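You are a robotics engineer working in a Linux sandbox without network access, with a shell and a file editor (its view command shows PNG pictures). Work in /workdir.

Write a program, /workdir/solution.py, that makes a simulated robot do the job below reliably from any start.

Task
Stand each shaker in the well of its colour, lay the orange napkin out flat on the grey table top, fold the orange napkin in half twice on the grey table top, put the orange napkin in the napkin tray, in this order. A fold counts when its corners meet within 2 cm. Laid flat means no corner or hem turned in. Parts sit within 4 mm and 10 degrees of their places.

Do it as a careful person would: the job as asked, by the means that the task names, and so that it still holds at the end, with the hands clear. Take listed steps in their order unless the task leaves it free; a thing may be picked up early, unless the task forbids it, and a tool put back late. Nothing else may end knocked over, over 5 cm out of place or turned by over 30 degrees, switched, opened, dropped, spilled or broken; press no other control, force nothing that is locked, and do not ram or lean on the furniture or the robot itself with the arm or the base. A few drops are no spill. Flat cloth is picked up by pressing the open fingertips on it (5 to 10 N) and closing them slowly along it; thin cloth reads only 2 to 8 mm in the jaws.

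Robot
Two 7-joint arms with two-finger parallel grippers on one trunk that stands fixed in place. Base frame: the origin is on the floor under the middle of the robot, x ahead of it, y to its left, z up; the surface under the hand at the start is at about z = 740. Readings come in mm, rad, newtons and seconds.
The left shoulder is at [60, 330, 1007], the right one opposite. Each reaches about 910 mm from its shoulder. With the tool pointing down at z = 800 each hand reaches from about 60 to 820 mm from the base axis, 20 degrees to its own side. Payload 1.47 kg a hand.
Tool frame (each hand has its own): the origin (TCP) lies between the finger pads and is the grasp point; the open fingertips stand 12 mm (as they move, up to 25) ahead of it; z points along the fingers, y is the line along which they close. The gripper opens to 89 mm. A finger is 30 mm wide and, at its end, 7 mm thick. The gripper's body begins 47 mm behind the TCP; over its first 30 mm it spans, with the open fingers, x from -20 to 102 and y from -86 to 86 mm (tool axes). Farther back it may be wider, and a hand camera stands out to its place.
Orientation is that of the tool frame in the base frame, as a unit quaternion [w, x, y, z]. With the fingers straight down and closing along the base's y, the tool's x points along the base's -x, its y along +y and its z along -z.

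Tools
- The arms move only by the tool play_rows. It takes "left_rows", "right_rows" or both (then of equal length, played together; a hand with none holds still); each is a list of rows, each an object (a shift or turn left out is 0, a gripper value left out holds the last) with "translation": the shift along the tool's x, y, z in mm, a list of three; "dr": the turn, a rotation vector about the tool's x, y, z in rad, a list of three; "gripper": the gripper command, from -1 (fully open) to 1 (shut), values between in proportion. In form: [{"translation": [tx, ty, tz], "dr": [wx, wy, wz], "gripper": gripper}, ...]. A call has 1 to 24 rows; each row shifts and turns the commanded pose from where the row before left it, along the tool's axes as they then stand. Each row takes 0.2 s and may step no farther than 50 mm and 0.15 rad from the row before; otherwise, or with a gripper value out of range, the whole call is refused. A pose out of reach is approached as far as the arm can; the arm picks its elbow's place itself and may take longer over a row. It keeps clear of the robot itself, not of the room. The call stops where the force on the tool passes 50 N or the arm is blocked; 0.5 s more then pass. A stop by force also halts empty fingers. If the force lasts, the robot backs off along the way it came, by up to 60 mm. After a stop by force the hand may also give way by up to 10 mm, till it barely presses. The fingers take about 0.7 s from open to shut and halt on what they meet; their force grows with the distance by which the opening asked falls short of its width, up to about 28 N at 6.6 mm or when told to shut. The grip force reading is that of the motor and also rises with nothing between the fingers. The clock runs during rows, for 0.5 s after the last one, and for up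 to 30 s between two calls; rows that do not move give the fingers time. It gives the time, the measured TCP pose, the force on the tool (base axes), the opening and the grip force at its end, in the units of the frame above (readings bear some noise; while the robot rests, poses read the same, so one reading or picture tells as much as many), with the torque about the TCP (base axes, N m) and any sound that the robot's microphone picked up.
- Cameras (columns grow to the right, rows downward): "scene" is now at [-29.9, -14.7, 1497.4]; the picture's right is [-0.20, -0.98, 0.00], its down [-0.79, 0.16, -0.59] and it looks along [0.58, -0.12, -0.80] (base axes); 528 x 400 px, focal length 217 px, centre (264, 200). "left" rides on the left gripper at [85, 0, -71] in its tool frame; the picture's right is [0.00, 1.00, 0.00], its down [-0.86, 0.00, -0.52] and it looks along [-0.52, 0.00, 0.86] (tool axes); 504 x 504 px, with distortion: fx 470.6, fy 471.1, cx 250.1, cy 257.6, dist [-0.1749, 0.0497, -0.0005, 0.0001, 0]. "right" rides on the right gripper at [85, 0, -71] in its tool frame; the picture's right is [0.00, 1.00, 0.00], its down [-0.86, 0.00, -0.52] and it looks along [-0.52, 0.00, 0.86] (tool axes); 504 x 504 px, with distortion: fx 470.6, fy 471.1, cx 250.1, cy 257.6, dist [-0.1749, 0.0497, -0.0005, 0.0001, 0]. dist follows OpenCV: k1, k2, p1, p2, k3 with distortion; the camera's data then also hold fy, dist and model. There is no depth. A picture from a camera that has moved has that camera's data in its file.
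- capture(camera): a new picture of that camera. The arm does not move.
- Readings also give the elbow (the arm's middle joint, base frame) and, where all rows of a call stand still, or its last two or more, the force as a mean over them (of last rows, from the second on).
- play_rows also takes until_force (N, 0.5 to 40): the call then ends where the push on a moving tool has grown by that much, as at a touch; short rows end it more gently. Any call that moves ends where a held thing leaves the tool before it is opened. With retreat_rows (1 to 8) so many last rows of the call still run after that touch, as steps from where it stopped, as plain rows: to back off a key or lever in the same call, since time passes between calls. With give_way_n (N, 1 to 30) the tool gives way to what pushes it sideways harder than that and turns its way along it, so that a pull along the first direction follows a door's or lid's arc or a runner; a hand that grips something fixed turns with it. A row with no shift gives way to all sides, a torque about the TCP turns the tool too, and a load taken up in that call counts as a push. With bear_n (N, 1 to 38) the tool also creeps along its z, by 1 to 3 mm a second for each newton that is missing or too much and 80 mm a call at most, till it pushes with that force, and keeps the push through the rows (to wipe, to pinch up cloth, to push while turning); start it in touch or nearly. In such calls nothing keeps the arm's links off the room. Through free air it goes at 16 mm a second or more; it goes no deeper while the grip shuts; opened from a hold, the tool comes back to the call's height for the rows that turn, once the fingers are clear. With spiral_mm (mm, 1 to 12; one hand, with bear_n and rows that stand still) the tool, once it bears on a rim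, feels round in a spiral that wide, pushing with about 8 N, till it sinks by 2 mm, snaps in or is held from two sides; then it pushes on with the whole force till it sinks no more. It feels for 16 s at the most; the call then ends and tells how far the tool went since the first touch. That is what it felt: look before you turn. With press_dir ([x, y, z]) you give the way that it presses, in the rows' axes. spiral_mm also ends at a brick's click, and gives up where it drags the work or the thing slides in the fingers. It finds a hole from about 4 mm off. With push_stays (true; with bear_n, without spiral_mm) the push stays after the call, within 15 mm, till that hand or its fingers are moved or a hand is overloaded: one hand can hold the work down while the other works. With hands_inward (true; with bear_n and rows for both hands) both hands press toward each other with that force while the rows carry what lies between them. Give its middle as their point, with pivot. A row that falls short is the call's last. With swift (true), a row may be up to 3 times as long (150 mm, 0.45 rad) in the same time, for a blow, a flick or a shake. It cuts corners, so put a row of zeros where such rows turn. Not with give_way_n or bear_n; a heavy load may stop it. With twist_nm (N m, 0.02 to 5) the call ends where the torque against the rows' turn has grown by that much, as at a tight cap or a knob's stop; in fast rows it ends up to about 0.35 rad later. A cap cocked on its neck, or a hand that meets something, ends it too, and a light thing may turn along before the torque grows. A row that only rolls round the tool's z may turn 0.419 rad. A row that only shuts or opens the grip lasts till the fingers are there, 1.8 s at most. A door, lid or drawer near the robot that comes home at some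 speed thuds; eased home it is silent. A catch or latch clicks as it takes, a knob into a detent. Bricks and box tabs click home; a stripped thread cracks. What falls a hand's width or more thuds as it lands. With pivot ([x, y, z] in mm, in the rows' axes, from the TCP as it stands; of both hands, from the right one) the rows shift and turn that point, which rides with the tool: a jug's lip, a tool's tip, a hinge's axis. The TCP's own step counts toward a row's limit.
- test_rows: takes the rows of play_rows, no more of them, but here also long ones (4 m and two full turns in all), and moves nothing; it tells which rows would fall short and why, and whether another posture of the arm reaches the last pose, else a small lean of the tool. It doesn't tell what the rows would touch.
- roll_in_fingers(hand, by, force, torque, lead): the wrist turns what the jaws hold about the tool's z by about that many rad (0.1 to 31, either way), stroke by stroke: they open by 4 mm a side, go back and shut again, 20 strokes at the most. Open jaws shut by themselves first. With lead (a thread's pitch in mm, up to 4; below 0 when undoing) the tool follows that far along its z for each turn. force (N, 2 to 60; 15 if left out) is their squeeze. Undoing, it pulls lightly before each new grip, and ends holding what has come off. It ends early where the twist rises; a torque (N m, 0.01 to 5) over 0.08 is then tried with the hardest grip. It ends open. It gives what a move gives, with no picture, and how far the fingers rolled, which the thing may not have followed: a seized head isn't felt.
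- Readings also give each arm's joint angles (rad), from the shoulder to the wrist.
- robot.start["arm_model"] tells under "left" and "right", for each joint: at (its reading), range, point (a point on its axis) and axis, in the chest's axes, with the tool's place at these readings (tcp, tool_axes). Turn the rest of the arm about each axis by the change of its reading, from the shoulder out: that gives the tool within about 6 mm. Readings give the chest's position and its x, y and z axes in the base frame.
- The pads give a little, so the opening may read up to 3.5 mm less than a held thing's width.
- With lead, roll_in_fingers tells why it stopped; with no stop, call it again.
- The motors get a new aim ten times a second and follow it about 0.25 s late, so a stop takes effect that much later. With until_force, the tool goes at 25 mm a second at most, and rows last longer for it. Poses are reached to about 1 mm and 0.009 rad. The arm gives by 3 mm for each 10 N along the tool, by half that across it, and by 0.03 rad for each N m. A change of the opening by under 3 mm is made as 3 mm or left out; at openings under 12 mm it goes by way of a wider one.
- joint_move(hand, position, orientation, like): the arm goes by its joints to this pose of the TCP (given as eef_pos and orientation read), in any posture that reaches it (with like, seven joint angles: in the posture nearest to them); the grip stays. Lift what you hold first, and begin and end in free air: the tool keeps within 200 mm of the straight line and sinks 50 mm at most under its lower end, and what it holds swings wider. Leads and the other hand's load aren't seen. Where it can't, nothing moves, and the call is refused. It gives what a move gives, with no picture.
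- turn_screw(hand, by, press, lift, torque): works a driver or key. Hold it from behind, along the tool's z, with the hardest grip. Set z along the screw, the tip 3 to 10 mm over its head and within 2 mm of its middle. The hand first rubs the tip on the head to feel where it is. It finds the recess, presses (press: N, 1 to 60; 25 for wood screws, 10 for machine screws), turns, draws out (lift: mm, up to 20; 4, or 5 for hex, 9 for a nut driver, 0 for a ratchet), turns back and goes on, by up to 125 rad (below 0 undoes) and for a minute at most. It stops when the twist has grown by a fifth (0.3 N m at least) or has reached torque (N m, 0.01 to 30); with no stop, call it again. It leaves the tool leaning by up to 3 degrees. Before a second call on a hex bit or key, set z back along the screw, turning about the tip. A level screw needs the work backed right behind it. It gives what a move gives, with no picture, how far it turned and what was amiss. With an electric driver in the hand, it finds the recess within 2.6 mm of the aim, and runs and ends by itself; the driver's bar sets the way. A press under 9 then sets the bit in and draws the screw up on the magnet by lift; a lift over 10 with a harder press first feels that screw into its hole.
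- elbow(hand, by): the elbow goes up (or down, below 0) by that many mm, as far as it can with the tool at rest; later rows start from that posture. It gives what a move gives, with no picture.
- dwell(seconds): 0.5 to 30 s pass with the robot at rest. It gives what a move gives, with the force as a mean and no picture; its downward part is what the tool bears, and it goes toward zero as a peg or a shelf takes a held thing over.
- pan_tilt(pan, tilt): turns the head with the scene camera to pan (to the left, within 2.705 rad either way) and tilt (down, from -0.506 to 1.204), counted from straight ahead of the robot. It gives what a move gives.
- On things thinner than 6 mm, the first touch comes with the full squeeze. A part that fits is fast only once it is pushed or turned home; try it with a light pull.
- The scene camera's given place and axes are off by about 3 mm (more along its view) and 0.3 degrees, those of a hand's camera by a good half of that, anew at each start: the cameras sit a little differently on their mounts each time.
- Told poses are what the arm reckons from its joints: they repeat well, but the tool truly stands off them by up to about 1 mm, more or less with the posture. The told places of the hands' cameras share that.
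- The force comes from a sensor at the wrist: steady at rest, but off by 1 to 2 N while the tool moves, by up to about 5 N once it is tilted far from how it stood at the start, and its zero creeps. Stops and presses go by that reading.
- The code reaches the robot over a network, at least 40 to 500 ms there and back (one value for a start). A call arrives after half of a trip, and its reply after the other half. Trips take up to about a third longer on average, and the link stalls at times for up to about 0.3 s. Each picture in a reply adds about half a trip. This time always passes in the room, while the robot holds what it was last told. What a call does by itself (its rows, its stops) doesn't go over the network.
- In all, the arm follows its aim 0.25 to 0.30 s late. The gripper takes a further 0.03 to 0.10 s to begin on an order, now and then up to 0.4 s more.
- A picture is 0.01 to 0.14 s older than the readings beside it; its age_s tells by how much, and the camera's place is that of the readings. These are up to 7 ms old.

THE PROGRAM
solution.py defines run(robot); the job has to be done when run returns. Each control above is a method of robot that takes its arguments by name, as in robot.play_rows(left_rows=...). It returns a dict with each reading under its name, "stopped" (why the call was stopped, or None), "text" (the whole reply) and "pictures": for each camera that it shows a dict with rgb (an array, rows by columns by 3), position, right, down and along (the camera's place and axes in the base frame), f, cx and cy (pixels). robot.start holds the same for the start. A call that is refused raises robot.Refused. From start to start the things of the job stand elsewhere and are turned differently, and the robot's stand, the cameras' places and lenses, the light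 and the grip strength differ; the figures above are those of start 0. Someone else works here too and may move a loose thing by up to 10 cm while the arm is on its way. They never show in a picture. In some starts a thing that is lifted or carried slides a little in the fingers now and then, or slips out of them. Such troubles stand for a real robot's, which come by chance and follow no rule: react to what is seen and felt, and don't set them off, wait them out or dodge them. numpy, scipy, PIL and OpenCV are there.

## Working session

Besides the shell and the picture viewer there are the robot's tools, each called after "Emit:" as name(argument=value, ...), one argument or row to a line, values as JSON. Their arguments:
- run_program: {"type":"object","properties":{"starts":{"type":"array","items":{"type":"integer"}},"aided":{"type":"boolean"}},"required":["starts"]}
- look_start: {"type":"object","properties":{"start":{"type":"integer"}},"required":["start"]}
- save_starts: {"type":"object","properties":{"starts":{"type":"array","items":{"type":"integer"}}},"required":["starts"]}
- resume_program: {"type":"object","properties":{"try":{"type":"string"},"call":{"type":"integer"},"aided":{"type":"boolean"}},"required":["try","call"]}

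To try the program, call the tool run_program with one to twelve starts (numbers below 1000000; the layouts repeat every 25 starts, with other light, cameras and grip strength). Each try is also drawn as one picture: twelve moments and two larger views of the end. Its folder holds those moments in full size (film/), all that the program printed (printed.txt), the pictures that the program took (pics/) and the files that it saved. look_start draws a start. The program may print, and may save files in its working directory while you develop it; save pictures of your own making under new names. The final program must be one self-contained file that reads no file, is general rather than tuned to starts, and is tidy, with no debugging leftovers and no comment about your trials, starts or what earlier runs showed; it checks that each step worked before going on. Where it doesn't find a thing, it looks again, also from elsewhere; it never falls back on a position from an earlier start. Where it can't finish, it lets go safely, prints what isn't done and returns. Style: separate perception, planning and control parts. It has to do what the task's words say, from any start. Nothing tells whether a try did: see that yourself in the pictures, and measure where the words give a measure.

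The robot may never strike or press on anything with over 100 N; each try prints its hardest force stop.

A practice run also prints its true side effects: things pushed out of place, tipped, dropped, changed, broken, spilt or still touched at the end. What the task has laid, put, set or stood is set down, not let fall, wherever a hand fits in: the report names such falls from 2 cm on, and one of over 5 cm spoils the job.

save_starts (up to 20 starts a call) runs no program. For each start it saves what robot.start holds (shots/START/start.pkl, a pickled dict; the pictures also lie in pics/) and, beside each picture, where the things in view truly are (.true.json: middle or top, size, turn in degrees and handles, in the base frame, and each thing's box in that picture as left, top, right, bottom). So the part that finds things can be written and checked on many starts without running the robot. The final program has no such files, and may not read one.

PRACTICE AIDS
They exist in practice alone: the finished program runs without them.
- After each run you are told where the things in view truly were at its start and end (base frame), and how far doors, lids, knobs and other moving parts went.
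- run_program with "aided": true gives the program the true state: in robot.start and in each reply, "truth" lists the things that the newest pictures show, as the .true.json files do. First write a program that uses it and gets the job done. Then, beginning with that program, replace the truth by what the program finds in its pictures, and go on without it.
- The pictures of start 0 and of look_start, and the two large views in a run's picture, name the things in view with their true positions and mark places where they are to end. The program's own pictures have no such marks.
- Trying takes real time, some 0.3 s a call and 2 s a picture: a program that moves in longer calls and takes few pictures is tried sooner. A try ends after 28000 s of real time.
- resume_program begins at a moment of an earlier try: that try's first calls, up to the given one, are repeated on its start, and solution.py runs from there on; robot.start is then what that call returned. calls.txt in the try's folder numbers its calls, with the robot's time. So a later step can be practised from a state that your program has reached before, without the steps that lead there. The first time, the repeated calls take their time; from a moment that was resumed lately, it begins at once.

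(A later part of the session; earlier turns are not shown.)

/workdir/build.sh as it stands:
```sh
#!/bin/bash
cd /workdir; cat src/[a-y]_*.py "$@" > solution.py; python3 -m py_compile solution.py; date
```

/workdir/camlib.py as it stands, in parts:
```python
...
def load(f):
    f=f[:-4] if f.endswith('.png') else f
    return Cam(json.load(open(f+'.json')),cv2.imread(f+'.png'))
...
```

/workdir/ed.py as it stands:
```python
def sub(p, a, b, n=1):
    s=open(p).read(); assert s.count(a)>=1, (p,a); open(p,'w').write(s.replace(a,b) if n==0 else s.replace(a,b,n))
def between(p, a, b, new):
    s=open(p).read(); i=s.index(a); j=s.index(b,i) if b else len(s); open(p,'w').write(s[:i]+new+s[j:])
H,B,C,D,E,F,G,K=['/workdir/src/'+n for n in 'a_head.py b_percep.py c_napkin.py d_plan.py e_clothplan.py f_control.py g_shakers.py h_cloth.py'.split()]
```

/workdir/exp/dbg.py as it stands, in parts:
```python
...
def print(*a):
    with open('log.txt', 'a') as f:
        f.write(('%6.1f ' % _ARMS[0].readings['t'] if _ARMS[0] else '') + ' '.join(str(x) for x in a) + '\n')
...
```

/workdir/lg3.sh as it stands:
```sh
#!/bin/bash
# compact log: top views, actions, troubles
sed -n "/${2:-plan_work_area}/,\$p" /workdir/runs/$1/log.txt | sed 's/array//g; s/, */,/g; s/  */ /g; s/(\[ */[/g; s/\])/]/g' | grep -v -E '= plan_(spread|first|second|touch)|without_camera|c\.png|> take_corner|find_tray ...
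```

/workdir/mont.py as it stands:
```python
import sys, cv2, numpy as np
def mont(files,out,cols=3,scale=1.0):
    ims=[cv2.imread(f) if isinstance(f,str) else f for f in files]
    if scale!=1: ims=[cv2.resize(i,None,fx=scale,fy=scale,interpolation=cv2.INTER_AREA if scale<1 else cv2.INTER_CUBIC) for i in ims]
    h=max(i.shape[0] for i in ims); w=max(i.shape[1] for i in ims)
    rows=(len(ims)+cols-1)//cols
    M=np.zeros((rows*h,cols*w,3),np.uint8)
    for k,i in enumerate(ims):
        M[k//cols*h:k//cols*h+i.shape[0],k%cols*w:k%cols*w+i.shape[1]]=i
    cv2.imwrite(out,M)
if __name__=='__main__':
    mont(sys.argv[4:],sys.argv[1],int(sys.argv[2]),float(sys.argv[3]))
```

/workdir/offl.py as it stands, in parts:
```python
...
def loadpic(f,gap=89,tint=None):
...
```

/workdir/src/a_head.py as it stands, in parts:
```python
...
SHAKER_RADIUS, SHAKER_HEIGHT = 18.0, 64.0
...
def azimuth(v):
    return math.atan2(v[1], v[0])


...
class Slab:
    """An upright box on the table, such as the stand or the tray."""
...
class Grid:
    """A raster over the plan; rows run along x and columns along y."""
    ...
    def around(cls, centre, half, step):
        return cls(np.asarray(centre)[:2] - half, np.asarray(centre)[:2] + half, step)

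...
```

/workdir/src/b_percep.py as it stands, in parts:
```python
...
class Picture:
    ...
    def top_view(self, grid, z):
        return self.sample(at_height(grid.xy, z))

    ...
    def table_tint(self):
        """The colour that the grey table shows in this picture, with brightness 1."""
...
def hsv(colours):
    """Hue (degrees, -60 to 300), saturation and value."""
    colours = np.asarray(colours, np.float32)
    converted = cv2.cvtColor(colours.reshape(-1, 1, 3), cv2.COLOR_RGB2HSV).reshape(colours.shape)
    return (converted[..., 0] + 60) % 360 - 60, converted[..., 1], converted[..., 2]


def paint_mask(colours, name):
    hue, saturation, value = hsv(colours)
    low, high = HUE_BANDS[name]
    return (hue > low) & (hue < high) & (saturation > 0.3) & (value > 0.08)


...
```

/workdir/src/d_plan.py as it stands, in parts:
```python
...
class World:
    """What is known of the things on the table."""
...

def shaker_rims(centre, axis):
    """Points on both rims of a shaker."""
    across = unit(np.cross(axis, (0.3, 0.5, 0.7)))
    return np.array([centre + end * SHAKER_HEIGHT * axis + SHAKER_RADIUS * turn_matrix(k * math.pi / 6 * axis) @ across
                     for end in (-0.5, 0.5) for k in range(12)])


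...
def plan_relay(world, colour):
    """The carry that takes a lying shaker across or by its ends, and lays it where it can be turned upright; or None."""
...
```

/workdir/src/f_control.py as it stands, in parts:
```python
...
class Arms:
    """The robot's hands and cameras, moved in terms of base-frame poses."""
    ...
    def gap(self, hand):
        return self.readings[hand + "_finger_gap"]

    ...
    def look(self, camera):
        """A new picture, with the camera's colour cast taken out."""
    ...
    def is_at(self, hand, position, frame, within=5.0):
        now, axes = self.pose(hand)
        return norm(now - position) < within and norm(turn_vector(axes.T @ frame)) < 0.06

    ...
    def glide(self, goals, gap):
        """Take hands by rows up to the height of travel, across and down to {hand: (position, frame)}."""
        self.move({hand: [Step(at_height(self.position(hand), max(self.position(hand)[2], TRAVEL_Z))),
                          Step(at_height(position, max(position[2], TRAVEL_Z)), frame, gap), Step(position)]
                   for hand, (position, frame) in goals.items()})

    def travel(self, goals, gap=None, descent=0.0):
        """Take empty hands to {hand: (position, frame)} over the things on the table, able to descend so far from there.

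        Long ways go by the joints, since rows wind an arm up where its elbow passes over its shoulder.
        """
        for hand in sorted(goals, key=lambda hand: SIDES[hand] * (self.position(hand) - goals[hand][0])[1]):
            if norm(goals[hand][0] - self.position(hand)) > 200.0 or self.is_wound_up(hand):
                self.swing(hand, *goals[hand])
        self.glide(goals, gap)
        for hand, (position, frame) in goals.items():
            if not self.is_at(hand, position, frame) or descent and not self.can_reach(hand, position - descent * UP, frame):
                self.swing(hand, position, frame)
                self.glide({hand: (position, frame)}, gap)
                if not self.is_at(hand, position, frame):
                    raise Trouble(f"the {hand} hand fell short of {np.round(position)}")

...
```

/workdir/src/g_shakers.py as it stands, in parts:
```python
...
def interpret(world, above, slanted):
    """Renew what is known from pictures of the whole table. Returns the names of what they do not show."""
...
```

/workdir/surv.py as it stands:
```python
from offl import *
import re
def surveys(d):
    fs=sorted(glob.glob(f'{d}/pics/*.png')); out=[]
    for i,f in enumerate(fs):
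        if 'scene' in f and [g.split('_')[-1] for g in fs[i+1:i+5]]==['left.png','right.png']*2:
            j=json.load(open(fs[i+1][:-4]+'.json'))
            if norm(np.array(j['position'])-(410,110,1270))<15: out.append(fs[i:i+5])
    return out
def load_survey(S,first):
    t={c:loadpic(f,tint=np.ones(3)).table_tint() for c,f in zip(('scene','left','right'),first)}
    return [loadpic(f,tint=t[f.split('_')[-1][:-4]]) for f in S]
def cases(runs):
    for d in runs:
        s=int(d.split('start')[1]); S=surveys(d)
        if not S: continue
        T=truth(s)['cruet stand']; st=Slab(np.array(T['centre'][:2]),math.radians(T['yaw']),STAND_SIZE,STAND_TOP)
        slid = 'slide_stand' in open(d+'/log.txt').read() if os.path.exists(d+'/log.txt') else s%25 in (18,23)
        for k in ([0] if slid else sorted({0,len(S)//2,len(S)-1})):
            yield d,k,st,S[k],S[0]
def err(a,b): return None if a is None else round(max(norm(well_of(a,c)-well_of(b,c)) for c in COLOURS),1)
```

```bash
cd /workdir; grep -v find_tray runs/076_start34/log.txt | cut -c1-170 | head -110
```

```text
   7.3 > stand_shakers call 2 []
  19.7 = survey []
  19.7 > bring_home call 12 ['blue']
  47.6 > bring_home call 29 ['black']
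  69.7 > bring_home call 44 ['green']
  82.7    STOPPED stopped in row 8 (right hand): the held thing left the tool; the commanded pose is now the measured one
  82.7 Trying again: the green shaker has left the fingers
 103.4 = find_lying Slab(centre=array([ 646.1, -102.8]), yaw=4.328416544945937, size=(64.0, 36.0), top=776.0)
 114.6 = find_lying Slab(centre=array([ 648.2, -100. ]), yaw=4.258603374866164, size=(64.0, 36.0), top=776.0)
 114.6 = survey []
 114.6 = plan_stand_up None
 114.6 = plan_relay ('right', 64.0, array([644.3, -98.1, 770. ]), array([528.6,  25.8, 770. ]))
 114.6 > stand_up call 77 ['green']
 126.8 = find_lying Slab(centre=array([648.2, -99.8]), yaw=4.328416544945937, size=(64.0, 36.0), top=776.0)
 126.8 = plan_stand_up None
 126.8 = plan_relay ('left', 64.0, array([644.2, -98.2, 770. ]), array([436.8, -27. , 770. ]))
 168.4 = find_lying Slab(centre=array([478.4, -33.5]), yaw=2.443460952792061, size=(64.0, 36.0), top=776.0)
 168.4 = find_lying Slab(centre=array([421. , -54.3]), yaw=1.8151424220741028, size=(64.0, 36.0), top=776.0)
 181.7 = find_lying Slab(centre=array([476.1, -27.8]), yaw=2.443460952792061, size=(64.0, 36.0), top=776.0)
 181.7 = find_lying Slab(centre=array([426.4, -49. ]), yaw=0.0, size=(64.0, 36.0), top=776.0)
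 181.7 = survey []
 181.7 = plan_stand_up None
 181.7 = plan_relay ('right', 64.0, array([476.1, -27.8, 769. ]), array([530.,  30., 769.]))
 181.7 > stand_up call 114 ['yellow']
 198.7 = find_lying Slab(centre=array([477.4, -29.5]), yaw=2.443460952792061, size=(64.0, 36.0), top=776.0)
 198.7 = plan_stand_up None
 198.7 = plan_relay ('right', 64.0, array([477.4, -29.5, 769. ]), array([530.,  30., 769.]))
 209.1    STOPPED stopped in row 5 (right hand): the held thing left the tool; the commanded pose is now the measured one
 209.1 Trying again: the yellow shaker has not got to the free spot
 228.7 = find_lying Slab(centre=array([498.4,  -8.3]), yaw=2.443460952792061, size=(64.0, 36.0), top=776.0)
 228.7 = find_lying Slab(centre=array([421.6, -54.7]), yaw=1.8151424220741028, size=(64.0, 36.0), top=776.0)
 244.8 = find_lying Slab(centre=array([496.4,  -2.8]), yaw=2.443460952792061, size=(64.0, 36.0), top=776.0)
 244.8 = find_lying Slab(centre=array([415.8, -51. ]), yaw=3.141592653589793, size=(64.0, 36.0), top=776.0)
 244.8 = survey []
 244.8 = plan_stand_up ('right', 36.0, array([487.3,   4.9, 772. ]), array([430.2,  50. , 784. ]))
 244.8 > stand_up call 146 ['yellow']
 263.2 = find_lying Slab(centre=array([497.8,  -4.8]), yaw=2.443460952792061, size=(64.0, 36.0), top=776.0)
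 263.2 = plan_stand_up ('right', 36.0, array([488.6,   2.9, 772. ]), array([430.2,  50. , 784. ]))
 269.4 = lying_cap [470.3  15.1]
 306.3 = find_lying Slab(centre=array([421. , -54.6]), yaw=1.8151424220741028, size=(64.0, 36.0), top=776.0)
 320.2 = find_lying Slab(centre=array([415.3, -50.8]), yaw=3.141592653589793, size=(64.0, 36.0), top=776.0)
 320.2 = survey []
 320.2 = plan_stand_up ('left', 36.0, array([403.3, -50.8, 772. ]), array([516. , -29.2, 784. ]))
 320.2 > stand_up call 181 ['green']
 336.0 = find_lying Slab(centre=array([423., -51.]), yaw=3.141592653589793, size=(64.0, 36.0), top=776.0)
 336.0 = plan_stand_up ('left', 36.0, array([411., -51., 772.]), array([516. , -29.2, 784. ]))
 344.2 = lying_cap None
 344.2 = plan_stand_up ('right', 36.0, array([445., -51., 772.]), array([488.8,  -8.4, 784. ]))
 353.3 = lying_cap None
 353.3 = plan_relay ('right', 36.0, array([423., -51., 769.]), array([500.,   0., 769.]))
 387.4 = find_lying Slab(centre=array([489.7,  -6.3]), yaw=0.0, size=(64.0, 36.0), top=776.0)
 399.9 = find_lying Slab(centre=array([486.4,  12. ]), yaw=2.3736477827122884, size=(64.0, 36.0), top=776.0)
 399.9 = survey []
 399.9 = plan_stand_up None
 399.9 = plan_relay ('left', 36.0, array([486.4,  12. , 769. ]), array([560., -30., 769.]))
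 399.9 > stand_up call 226 ['green']
 414.2 = find_lying Slab(centre=array([497.4,  -0.3]), yaw=3.141592653589793, size=(64.0, 36.0), top=776.0)
 414.2 = plan_stand_up None
 414.2 = plan_relay ('left', 36.0, array([497.4,  -0.3, 769. ]), array([560., -60., 769.]))
 449.5 = find_lying Slab(centre=array([571. , -49.7]), yaw=1.117010721276371, size=(64.0, 36.0), top=776.0)
 461.7 = find_lying Slab(centre=array([561.5, -58.4]), yaw=0.0, size=(64.0, 36.0), top=776.0)
 461.7 = survey []
 461.7 = plan_stand_up ('right', 36.0, array([573.5, -58.4, 772. ]), array([488.8,  -8.4, 784. ]))
 461.7 > stand_up call 260 ['green']
 475.2 = find_lying Slab(centre=array([558.9, -60.9]), yaw=3.141592653589793, size=(64.0, 36.0), top=776.0)
 475.2 = plan_stand_up ('left', 36.0, array([546.9, -60.9, 772. ]), array([426.2, -27.8, 784. ]))
 484.4 = lying_cap None
 484.4 = plan_stand_up ('right', 36.0, array([580.9, -60.9, 772. ]), array([488.8,  -8.4, 784. ]))
 495.2 = lying_cap None
 495.2 = plan_relay ('right', 36.0, array([558.9, -60.9, 769. ]), array([500.,   0., 769.]))
 532.0 = find_lying Slab(centre=array([490. ,  -5.6]), yaw=0.0, size=(64.0, 36.0), top=776.0)
 543.6 = find_lying Slab(centre=array([486.6,  13. ]), yaw=2.5830872929516078, size=(64.0, 36.0), top=776.0)
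 543.6 = survey []
 543.6 = plan_stand_up None
 543.6 = plan_relay ('left', 36.0, array([486.6,  13. , 769. ]), array([470., -60., 769.]))
 543.6 > stand_up call 305 ['green']
 557.7 = find_lying Slab(centre=array([497.5,   2.2]), yaw=3.141592653589793, size=(64.0, 36.0), top=776.0)
 557.7 = plan_stand_up None
 557.7 = plan_relay ('right', 36.0, array([497.5,   2.2, 769. ]), array([440., -60., 769.]))
 596.7 = find_lying Slab(centre=array([441.9, -61.6]), yaw=1.8151424220741028, size=(64.0, 36.0), top=776.0)
 610.5 = find_lying Slab(centre=array([435.8, -55.9]), yaw=3.141592653589793, size=(64.0, 36.0), top=776.0)
 610.5 = survey []
 610.5 = plan_stand_up ('left', 36.0, array([423.8, -55.9, 772. ]), array([516. , -29.2, 784. ]))
 610.5 > stand_up call 342 ['green']
 625.2 = find_lying Slab(centre=array([441.4, -55.6]), yaw=3.141592653589793, size=(64.0, 36.0), top=776.0)
 625.2 = plan_stand_up ('left', 36.0, array([429.4, -55.6, 772. ]), array([516. , -29.2, 784. ]))
 634.1 = lying_cap None
 634.1 = plan_stand_up ('right', 36.0, array([463.4, -55.6, 772. ]), array([496.1,  16.6, 784. ]))
 645.6 = lying_cap None
 645.6 = plan_relay ('right', 36.0, array([441.4, -55.6, 769. ]), array([530.,   0., 769.]))
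 680.8 = find_lying Slab(centre=array([523.7,  -5.9]), yaw=0.0, size=(64.0, 36.0), top=776.0)
 694.0 = find_lying Slab(centre=array([518.6,  13.1]), yaw=2.3736477827122884, size=(64.0, 36.0), top=776.0)
 694.0 = survey []
 694.0 = plan_stand_up None
 694.0 = plan_relay ('left', 36.0, array([518.6,  13.1, 769. ]), array([470., -60., 769.]))
 694.0 > stand_up call 387 ['green']
 709.7 = find_lying Slab(centre=array([527.7,   0.4]), yaw=3.141592653589793, size=(64.0, 36.0), top=776.0)
 709.7 = plan_stand_up ('right', 36.0, array([515.7,   0.4, 772. ]), array([429. , -38.7, 784. ]))
 717.6    SWING right wound [515.6   1.  930.3] [515.7   0.4 842. ] [-0.5, 1.2, 1.8, 2.0, -1.6, 1.6, -1.6]
 719.1 = lying_cap None
 719.1 = plan_stand_up ('left', 36.0, array([549.7,   0.4, 772. ]), array([426.2, -27.8, 784. ]))
 729.8 = lying_cap None
 729.8 = plan_relay ('right', 36.0, array([527.7,   0.4, 769. ]), array([440., -30., 769.]))
 748.7 TROUBLE return bool(self.move({hand: [Step(at_height(self.position(hand), z))]}, pace=4.0, until_force=force))
                ~~~~~~~~~^^^^^^^^^^^^^^^^^^^^^^^^^^^^^^^^^^^^^^^^^^^^^^^^^^^^^^^^^^^^^^^^^^^^^^^^^^^^^^^^
  File "solution.py", line 1644, in move
    stopped = self._take(self.robot.play_rows(**batch, **options))["stopped"]
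              ~~~~~~~~~~^^^^^^^^^^^^^^^^^^^^^^^^^^^^^^^^^^^^^^^^^^
  File "solution.py", line 2553, in _take
    r = _take1(self, reply)
```

```bash
cd /workdir && awk '$1>114 && $1<170' runs/076_start34/joints.txt | cut -c1-170; cat > t52.py <<'EOF'
from surv import *
from mont import mont
d='runs/076_start34'; fs=sorted(glob.glob(d+'/pics/*.png')); S=surveys(d)
tint={c:loadpic(f,tint=np.ones(3)).table_tint() for c,f in zip(('scene','left','right'),S[0])}
close=[f for f in fs if 'scene' not in f and abs(json.load(open(f[:-4]+'.json'))['position'][2]-1040)<5]
ims=[]
for f in close:
    p=loadpic(f,tint=tint[f.split('_')[-1][:-4]]); g=Grid.around(p.place+[30,0,0],75,0.75); col,_=p.top_view(g,758)
    h,s,v=hsv(col)
    for im in (col, np.dstack([s*2]*3), np.dstack([paint_mask(col,'green').astype(float)]*3)):
        ims.append((np.clip(im,0,1)*255).astype(np.uint8)[::-1,::-1,::-1].copy())
mont(ims,'m0.png',6,1)
EOF
python3 t52.py
```

```text
 114.6 move<glide<travel                         -0.02  0.04 -0.09  1.64  0.08  0.92 -0.14  664  380 1166 | -0.05  0.24  0.61  1.41 -0.45  1.07  0.64  654  -90 1166
 123.5 swing<_sw<travel                          -0.33 -1.00 -0.01  2.53  0.19  1.09 -0.38  364  400 1125 | -0.05  0.24  0.61  1.41 -0.45  1.07  0.64  654  -90 1166
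 125.3 swing<_sw<travel                          -0.33 -0.99 -0.01  2.53  0.19  1.09 -0.38  364  400 1126 |  0.62  0.12 -0.18  2.19 -0.55  0.39  0.91  582 -100  935
 126.8 move<glide<travel                         -0.33 -0.99 -0.01  2.53  0.19  1.09 -0.38  364  400 1125 |  0.62  0.12 -0.18  2.18 -0.55  0.40  0.91  583 -100  935
 129.8 swing<_sw<travel                          -0.33 -0.99 -0.01  2.53  0.18  1.09 -0.38  364  400 1125 | -0.33 -0.99 -0.01  2.53  0.19  1.09 -0.37  364 -400 1125
 131.1 move<glide<travel                         -0.33 -0.99 -0.01  2.53  0.18  1.09 -0.38  364  400 1125 | -0.33 -0.99 -0.01  2.53  0.19  1.09 -0.38  364 -400 1126
 134.7 swing<_sw<travel                           0.60  0.68  0.09  1.29 -0.20  0.83  0.38  644  -97  930 | -0.33 -0.99 -0.01  2.53  0.19  1.09 -0.38  365 -400 1126
 136.9 move<glide<travel                          0.60  0.79  0.07  1.37 -0.22  0.65  0.41  644  -99  840 | -0.33 -0.99 -0.01  2.53  0.19  1.09 -0.38  364 -400 1126
 138.0 move<grip_rigid<carry_lying                0.61  0.83  0.06  1.39 -0.23  0.59  0.43  644  -98  811 | -0.33 -0.99 -0.01  2.53  0.19  1.09 -0.38  365 -400 1126
 140.8 move<feel_down<grip_rigid                  0.61  0.91  0.04  1.39 -0.24  0.52  0.44  644  -98  770 | -0.33 -0.99 -0.01  2.53  0.19  1.09 -0.38  364 -400 1126
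 142.6 move<grip_rigid<carry_lying                0.61  0.90  0.04  1.39 -0.24  0.52  0.44  643  -98  770 | -0.33 -0.99 -0.01  2.53  0.19  1.09 -0.38  365 -400 1126
 146.0 move<carry_lying<stand_up                  0.51  0.26  0.22  2.36 -0.25  0.18  0.19  437  -27  814 | -0.33 -0.99 -0.01  2.53  0.19  1.09 -0.38  365 -400 1126
 146.9 move<set_down<carry_lying                  0.56  0.30  0.16  2.35 -0.31  0.14  0.25  439  -29  804 | -0.33 -0.99 -0.01  2.53  0.19  1.09 -0.38  364 -400 1126
 148.2 move<feel_down<set_down                    0.58  0.30  0.14  2.35 -0.32  0.13  0.26  440  -30  800 | -0.33 -0.99 -0.01  2.53  0.19  1.09 -0.38  365 -400 1126
 149.3 move<set_gap<set_down                      0.58  0.30  0.14  2.35 -0.31  0.13  0.26  440  -30  801 | -0.33 -0.99 -0.01  2.53  0.19  1.09 -0.38  364 -400 1126
 150.8 move<lift<set_down                         0.50  0.18  0.25  2.35 -0.19  0.26  0.15  440  -30  851 | -0.33 -0.99 -0.01  2.53  0.19  1.09 -0.38  365 -400 1126
 151.9 move<swing<_sw                             0.46  0.01  0.30  2.28 -0.04  0.49  0.03  439  -30  930 | -0.33 -0.99 -0.01  2.53  0.19  1.09 -0.38  365 -400 1126
 154.1 swing<_sw<travel                          -0.33 -0.99 -0.00  2.53  0.19  1.09 -0.38  364  400 1125 | -0.33 -0.99 -0.01  2.53  0.19  1.09 -0.38  365 -400 1126
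 155.4 move<glide<travel                         -0.33 -0.99 -0.01  2.53  0.19  1.09 -0.38  364  399 1126 | -0.33 -0.99 -0.01  2.53  0.19  1.09 -0.38  365 -400 1126
 158.5 swing<_sw<travel                           0.29 -0.68  0.35  2.21 -0.10  1.13  0.64  375  110 1165 | -0.33 -0.99 -0.01  2.53  0.19  1.09 -0.38  365 -400 1126
 160.9 move<glide<travel                          0.29 -0.68  0.35  2.21 -0.09  1.12  0.64  374  109 1166 | -0.28 -0.99  0.20  2.40  0.25  1.18 -0.16  374 -310 1165
 164.3 swing<_sw<travel                           0.29 -0.68  0.35  2.21 -0.09  1.12  0.64  374  109 1166 | -0.04  0.03  0.06  1.65 -0.02  0.92  0.03  663 -320 1166
 166.3 swing<_sw<travel                           0.44  0.28 -0.05  1.32 -0.21  1.05  0.46  684  111 1165 | -0.04  0.03  0.06  1.65 -0.02  0.92  0.03  663 -320 1166
 168.4 move<glide<travel                          0.44  0.27 -0.05  1.33 -0.22  1.03  0.46  684  110 1165 | -0.04  0.04  0.06  1.65 -0.01  0.91  0.03  665 -320 1164
```

View /workdir/m0.png

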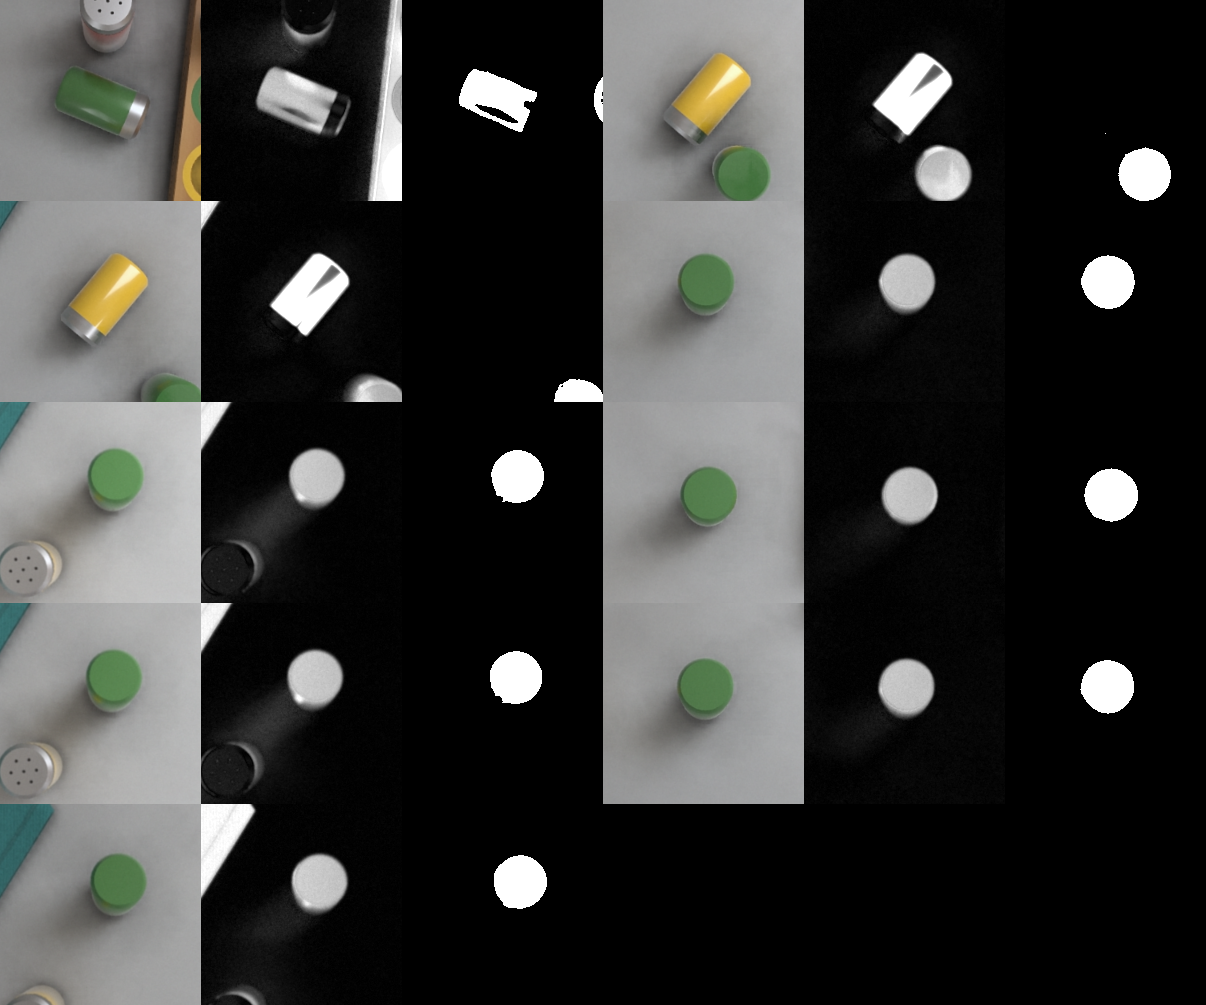

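```bash
cd /workdir && python3 - <<'EOF'
import os,sys; os.chdir('/workdir'); sys.path.insert(0,'.')
from surv import *
d='runs/076_start34'; S=surveys(d); s=S[1]; ps=load_survey(s,S[0]); w=World(); print(interpret(w,ps[1:],ps[0]), w.standing, w.lying)
w.lying['green']=Slab(np.array([648.2,-99.8]),4.3284,(64.,36.),776.)
for i in range(8):
    b=plan_relay(w,'green'); print(b.hand,b.width,[(p.round().tolist(),round(azimuth(f[:,0]),2),round(math.acos(-f[2,2]),2)) for p,f in b.poses])
EOF
ls runs/076_start34/film; sed -n 85,96p runs/076_start34/calls.txt; grep -n -i -E "slid|slip" runs/076_start34/printed.txt | head
```

```text
[] {'black': array([ 705.6, -196.7,  812. ]), 'blue': array([ 761.7, -203.4,  812. ]), 'yellow': array([507. , -56.2, 804. ]), 'red': array([ 707.3, -103.2,  804. ])} {'green': Slab(centre=array([ 646.1, -102.8]), yaw=4.328416544945937, size=(64.0, 36.0), top=776.0)}
right 64.0 [([644.0, -98.0, 770.0], -0.38, 0.35), ([644.0, -98.0, 814.0], -0.38, 0.35), ([557.0, -36.0, 815.0], 0.64, 0.18), ([470.0, 30.0, 815.0], 1.32, 0.0), ([469.0, 26.0, 814.0], 1.32, 0.35), ([469.0, 26.0, 770.0], 1.32, 0.35)]
left 64.0 [([644.0, -98.0, 770.0], -0.38, 0.35), ([644.0, -98.0, 814.0], -0.38, 0.35), ([587.0, -34.0, 815.0], -0.44, 0.18), ([530.0, 30.0, 815.0], -0.57, 0.0), ([526.0, 32.0, 814.0], -0.57, 0.35), ([526.0, 32.0, 770.0], -0.57, 0.35)]
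left 64.0 [([644.0, -98.0, 770.0], -0.38, 0.35), ([644.0, -98.0, 814.0], -0.38, 0.35), ([587.0, -34.0, 815.0], -0.44, 0.18), ([530.0, 30.0, 815.0], -0.57, 0.0), ([526.0, 32.0, 814.0], -0.57, 0.35), ([526.0, 32.0, 770.0], -0.57, 0.35)]
left 64.0 [([644.0, -98.0, 770.0], -0.38, 0.35), ([644.0, -98.0, 814.0], -0.38, 0.35), ([587.0, -34.0, 815.0], -0.44, 0.18), ([530.0, 30.0, 815.0], -0.57, 0.0), ([526.0, 32.0, 814.0], -0.57, 0.35), ([526.0, 32.0, 770.0], -0.57, 0.35)]
left 64.0 [([644.0, -98.0, 770.0], -0.38, 0.35), ([644.0, -98.0, 814.0], -0.38, 0.35), ([587.0, -34.0, 815.0], -0.44, 0.18), ([530.0, 30.0, 815.0], -0.57, 0.0), ([526.0, 32.0, 814.0], -0.57, 0.35), ([526.0, 32.0, 770.0], -0.57, 0.35)]
left 64.0 [([644.0, -98.0, 770.0], -0.38, 0.35), ([644.0, -98.0, 814.0], -0.38, 0.35), ([587.0, -34.0, 815.0], -0.44, 0.18), ([530.0, 30.0, 815.0], -0.57, 0.0), ([526.0, 32.0, 814.0], -0.57, 0.35), ([526.0, 32.0, 770.0], -0.57, 0.35)]
left 64.0 [([644.0, -98.0, 770.0], -0.38, 0.35), ([644.0, -98.0, 814.0], -0.38, 0.35), ([587.0, -34.0, 815.0], -0.44, 0.18), ([530.0, 30.0, 815.0], -0.57, 0.0), ([526.0, 32.0, 814.0], -0.57, 0.35), ([526.0, 32.0, 770.0], -0.57, 0.35)]
left 64.0 [([644.0, -98.0, 770.0], -0.38, 0.35), ([644.0, -98.0, 814.0], -0.38, 0.35), ([587.0, -34.0, 815.0], -0.44, 0.18), ([530.0, 30.0, 815.0], -0.57, 0.0), ([526.0, 32.0, 814.0], -0.57, 0.35), ([526.0, 32.0, 770.0], -0.57, 0.35)]
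00_0s.png
01_34s.png
02_71s.png
03_104s.png
04_156s.png
05_217s.png
06_295s.png
07_396s.png
08_520s.png
09_586s.png
10_670s.png
11_751s.png
85 136.9 s play_rows
86 138.0 s play_rows
87 140.8 s play_rows
88 142.6 s play_rows
89 146.0 s play_rows
90 146.9 s play_rows
91 148.2 s play_rows
92 149.3 s play_rows
93 150.8 s play_rows
94 151.9 s play_rows
95 154.1 s joint_move
96 155.4 s play_rows
```

```bash
cd /workdir && cat > exp/e84.py <<'EOF'
def run(robot):
    arms = Arms(robot)
    print(robot.start['text'][:600])
    for c in ('left', 'scene', 'right'):
        arms.look(c)
    print([(t['name'], t.get('centre')) for t in arms.readings['truth'] if 'shaker' in t['name']])
EOF
./build.sh exp/dbg.py exp/e84.py
```

```text
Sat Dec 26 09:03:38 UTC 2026
```

Emit:
resume_program(
  try="076_start34",
  call=89,
  aided=true,
)

```text
start 34: the program ran to its end; ended at 147 s after 3 calls; force stops 0; side effects: cruet parsley is still touched; picture: runs/077_start34/film.png
truly, at the start (base frame, mm): cruet stand middle [649.0, -193.0, 751.0], turned -6.0 degrees; paprika shaker middle [706.0, -105.0, 772.0], turned -100.0 degrees; garlic shaker middle [508.0, -56.0, 772.0], turned 15.0 degrees; parsley shaker middle [557.0, 16.0, 772.0], turned -12.0 degrees; pepper shaker middle [802.0, -61.0, 772.0], turned 115.0 degrees; sea salt shaker middle [625.0, 29.0, 772.0], turned 90.0 degrees; orange napkin middle [382.0, -374.0, 754.0], its own corners [[335.0, -281.0, 741.0], [318.0, -434.0, 744.0], [413.0, -469.0, 741.0], [411.0, -260.0, 741.0]], 37% lying open; grey table top top [580.0, 175.0, 740.0], turned 90.0 degrees; napkin tray top [630.0, -361.0, 745.0], turned -88.0 degrees; napkin tray middle [630.0, -361.0, 752.0], turned -88.0 degrees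; teal t-shirt middle [491.0, 310.0, 742.0], its own corners (two of the hem, then the upper outer ends) [[259.0, 144.0, 742.0], [259.0, 477.0, 742.0], [606.0, 563.0, 743.0], [606.0, 58.0, 743.0]], the middle of its top edge [694.0, 310.0, 742.0], 100% lying open; thumb nut middle [595.0, -715.0, 748.0], turned 90.0 degrees
truly, at the end (base frame, mm): cruet stand middle [649.0, -193.0, 751.0], turned -6.0 degrees; paprika shaker middle [706.0, -105.0, 772.0], turned -100.0 degrees; garlic shaker middle [477.0, -29.0, 758.0], turned 50.0 degrees; parsley shaker middle [441.0, -30.0, 801.0], turned -44.0 degrees; pepper shaker middle [705.0, -199.0, 780.0], turned 108.0 degrees; sea salt shaker middle [761.0, -205.0, 780.0], turned 67.0 degrees; orange napkin middle [382.0, -374.0, 754.0], its own corners [[335.0, -281.0, 741.0], [318.0, -434.0, 744.0], [413.0, -469.0, 741.0], [411.0, -260.0, 741.0]], 37% lying open; napkin tray top [630.0, -361.0, 745.0], turned -88.0 degrees; teal t-shirt middle [491.0, 310.0, 742.0], its own corners (two of the hem, then the upper outer ends) [[259.0, 144.0, 742.0], [259.0, 477.0, 742.0], [606.0, 563.0, 743.0], [606.0, 58.0, 743.0]], the middle of its top edge [694.0, 310.0, 742.0], 100% lying open; napkin tray middle [630.0, -361.0, 752.0], turned -88.0 degrees
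```

```bash
cd /workdir; cat runs/077_start34/log.txt | cut -c1-400; python3 mont.py m0.png 2 1 $(ls runs/077_start34/pics/*.png | tail -3 | head -2)
```

```text
 146.0 t: 146.0
left_eef_pos: [437.0, -26.6, 814.2]
left_orientation: [0.063, 0.915, -0.364, 0.162]
left_contact_force: [0.1, 0.1, -0.6]
left_wrist_torque: [-0.01, 0.02, -0.02]
left_finger_gap: 63.9
left_grasp_force: 20.4
left_joint angles: [0.51, 0.262, 0.22, 2.358, -0.246, 0.183, 0.19]
left_elbow: [164.1, 258.9, 1277.1]
right_eef_pos: [364.4, -399.6, 1125.4]
right_orientation: [0.0, 0.963, 0.002, 0.271]
right_contact_force: [0.6, 0.2, 0.1]
right_wrist_torque: [-0.05, 0.1, -0.01]
right_finger_gap: 88.8
right_grasp_force: 0.0
right_joint angles: [-0.326, -0.995, -0.009, 2.532, 0.187, 1.087, -0.379]
r
 146.0 [('paprika shaker', [706.0, -105.0, 772.0]), ('garlic shaker', [477.0, -29.0, 758.0]), ('parsley shaker', [441.0, -30.0, 801.0]), ('pepper shaker', [705.0, -199.0, 780.0]), ('sea salt shaker', [761.0, -205.0, 780.0])]
```

View /workdir/m0.png

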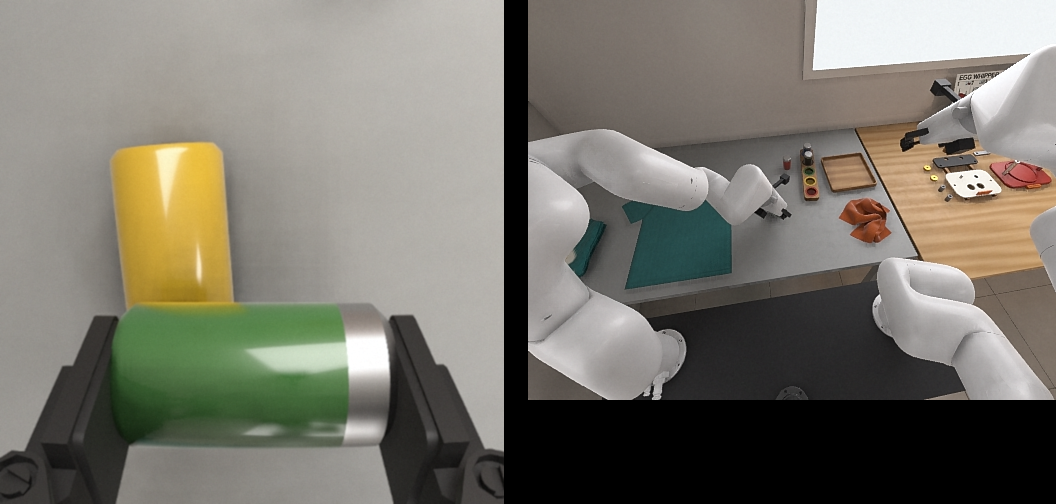

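```bash
cd /workdir && python3 - <<'EOF'
from ed import *
sub(D,'''def shaker_rims(centre, axis):
    """Points on both rims of a shaker."""''','''def shaker_points(centre, axis):
    """Points on a shaker's side."""''')
sub(D,'for end in (-0.5, 0.5) for k in range(12)])','for share in np.linspace(-0.5, 0.5, 5) for k in range(12)])')
sub(D,'centre + end * SHAKER_HEIGHT * axis','centre + share * SHAKER_HEIGHT * axis')
sub(D,'shaker_rims','shaker_points',0)
sub(F,'''        self.glide(goals, gap)
        for hand''','''        if not all(self.is_at(hand, *goal) and (gap is None or abs(self.gap(hand) - gap) < 3.0) for hand, goal in goals.items()):
            self.glide(goals, gap)
        for hand''')
EOF
grep -E "SHORT|SWING|Trying|STOPPED" runs/076_start{43,48,33}/log.txt | cut -c1-200; ./lg3.sh 076_start43
```

```text
runs/076_start43/log.txt: 101.9 Trying again: the green shaker is not where it stood
runs/076_start43/log.txt: 167.9    STOPPED stopped in row 6 (left hand): the held thing left the tool; the commanded pose is now the measured one
runs/076_start43/log.txt: 167.9 Trying again: the yellow shaker has left the fingers
runs/076_start43/log.txt: 390.2    STOPPED stopped in row 8 (left hand): it sank and bears again, or is held from two sides; the commanded pose is now the measured one
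runs/076_start43/log.txt: 575.3    STOPPED stopped in row 9 (left hand): the held thing left the tool; the commanded pose is now the measured one
runs/076_start43/log.txt: 575.3 Trying again: the napkin has slipped from the left hand
runs/076_start43/log.txt: 591.4    SHORT ['right hand out of reach, approached as far as the arm can: row 19 (row 19: the arm is stretched; short by 6.0 mm and 0.0 rad)']
runs/076_start48/log.txt: 555.9    SWING right refused [ 364.7 -399.7 1125.4] [487.8 -54.3 870. ] [-0.3, -1.0, -0.0, 2.5, 0.2, 1.1, -0.4]
runs/076_start33/log.txt: 201.8 Trying again: the napkin's corner is not where it lay
runs/076_start33/log.txt: 508.7    SWING left refused [ 365.1  400.2 1125. ] [462.6  47.6 870. ] [-0.3, -1.0, -0.0, 2.5, 0.2, 1.1, -0.4]
 526.7 = plan_work_area Slab(centre=[498.,116.],yaw=0.0,size=(273.0,273.0),top=740.0)
 526.7 = plan_stand_retreat None
 538.2 n0538.png area 0.409 len [119.6 243.1 149. 215.3] gaps [ 4.5 18.1 20.8 32.3] dents [45.9 18.2 24.5 22.2] rum 7132
 538.2 TRUTH [[393,-52,750],[374,-214,743],[541,-239,741],[505,-91,741]] 0.42 788.0
 538.2 > hang_and_lay call 307 []
 575.3 STOPPED stopped in row 9 (left hand): the held thing left the tool; the commanded pose is now the measured one
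 575.3 Trying again: the napkin has slipped from the left hand
 591.4 SHORT ['right hand out of reach,approached as far as the arm can: row 19 (row 19: the arm is stretched; short by 6.0 mm and 0.0 rad)']
 591.4 right [0.71,1.05,0.74,0.36,-0.71,1.17,1.5] [ 595. 272.2 1105.6] z [0.39,0.45,-0.8] margin 1
 610.6 n0610.png area 0.452 len [195. 183.8 333.7 148.5] gaps [ 7.3 44.8 31.8 16.3] dents [15.7 31.2 19.5 6.2] rum 1134
 610.6 TRUTH [[460,159,741],[474,50,748],[525,87,741],[660,309,745]] 0.44 772.0
 610.6 > slide_napkin call 340 ['left']
 631.0 n0631.png area 0.514 len [174.6 369.9 184.4 186.1] gaps [39.9 33.9 27.2 7.5] dents [30.1 20.4 8.3 17.6] rum 664
 631.0 TRUTH [[433,128,741],[435,-10,750],[491,36,741],[650,254,741]] 0.51 776.0
 631.0 > hang_and_lay call 351 []
 707.0 n0707.png area 0.833 len [279.8 176.6 284.2 290. ] gaps [32.2 2.7 19.7 4. ] dents [17.6 7.9 5.8 1.7] rum 13
 707.0 TRUTH [[398,7,741],[505,-68,750],[606,177,741],[356,243,741]] 0.82 762.0
 707.0 > hang_and_lay call 387 []
 749.1 TROUBLE ts,pace)
 ~~~~^^^^^^^^^^^^^^^^^^^^^^^
 File "solution.py",line 1768,in carry_cloth
 stopped = self.move({hand: [Step(*waypoint[hand] for waypoint in waypoints] for hand in waypoints[0]},pace)
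 File "solution.py",line 1644,in move
 stopped = self._take(self.robot.play_rows(**batch,**options))["stopped"]
 ~~~~~~~~~~^^^^^^^^^^^^^^^^^^^^^^^^^^^^^^^^^^^^^^^^^^
 File "solution.py",line 2553,in _take
 r = _take1(self,reply)
 File "solution.py",line 2544,in _take
 r = _take2(self,reply)
 File "solution.py",line 2494,in _take
 if reply.get('t',0) > self.t0 + CAP: raise Cap()
 ^^^^^^^^^^^
<run_path>.Cap
```

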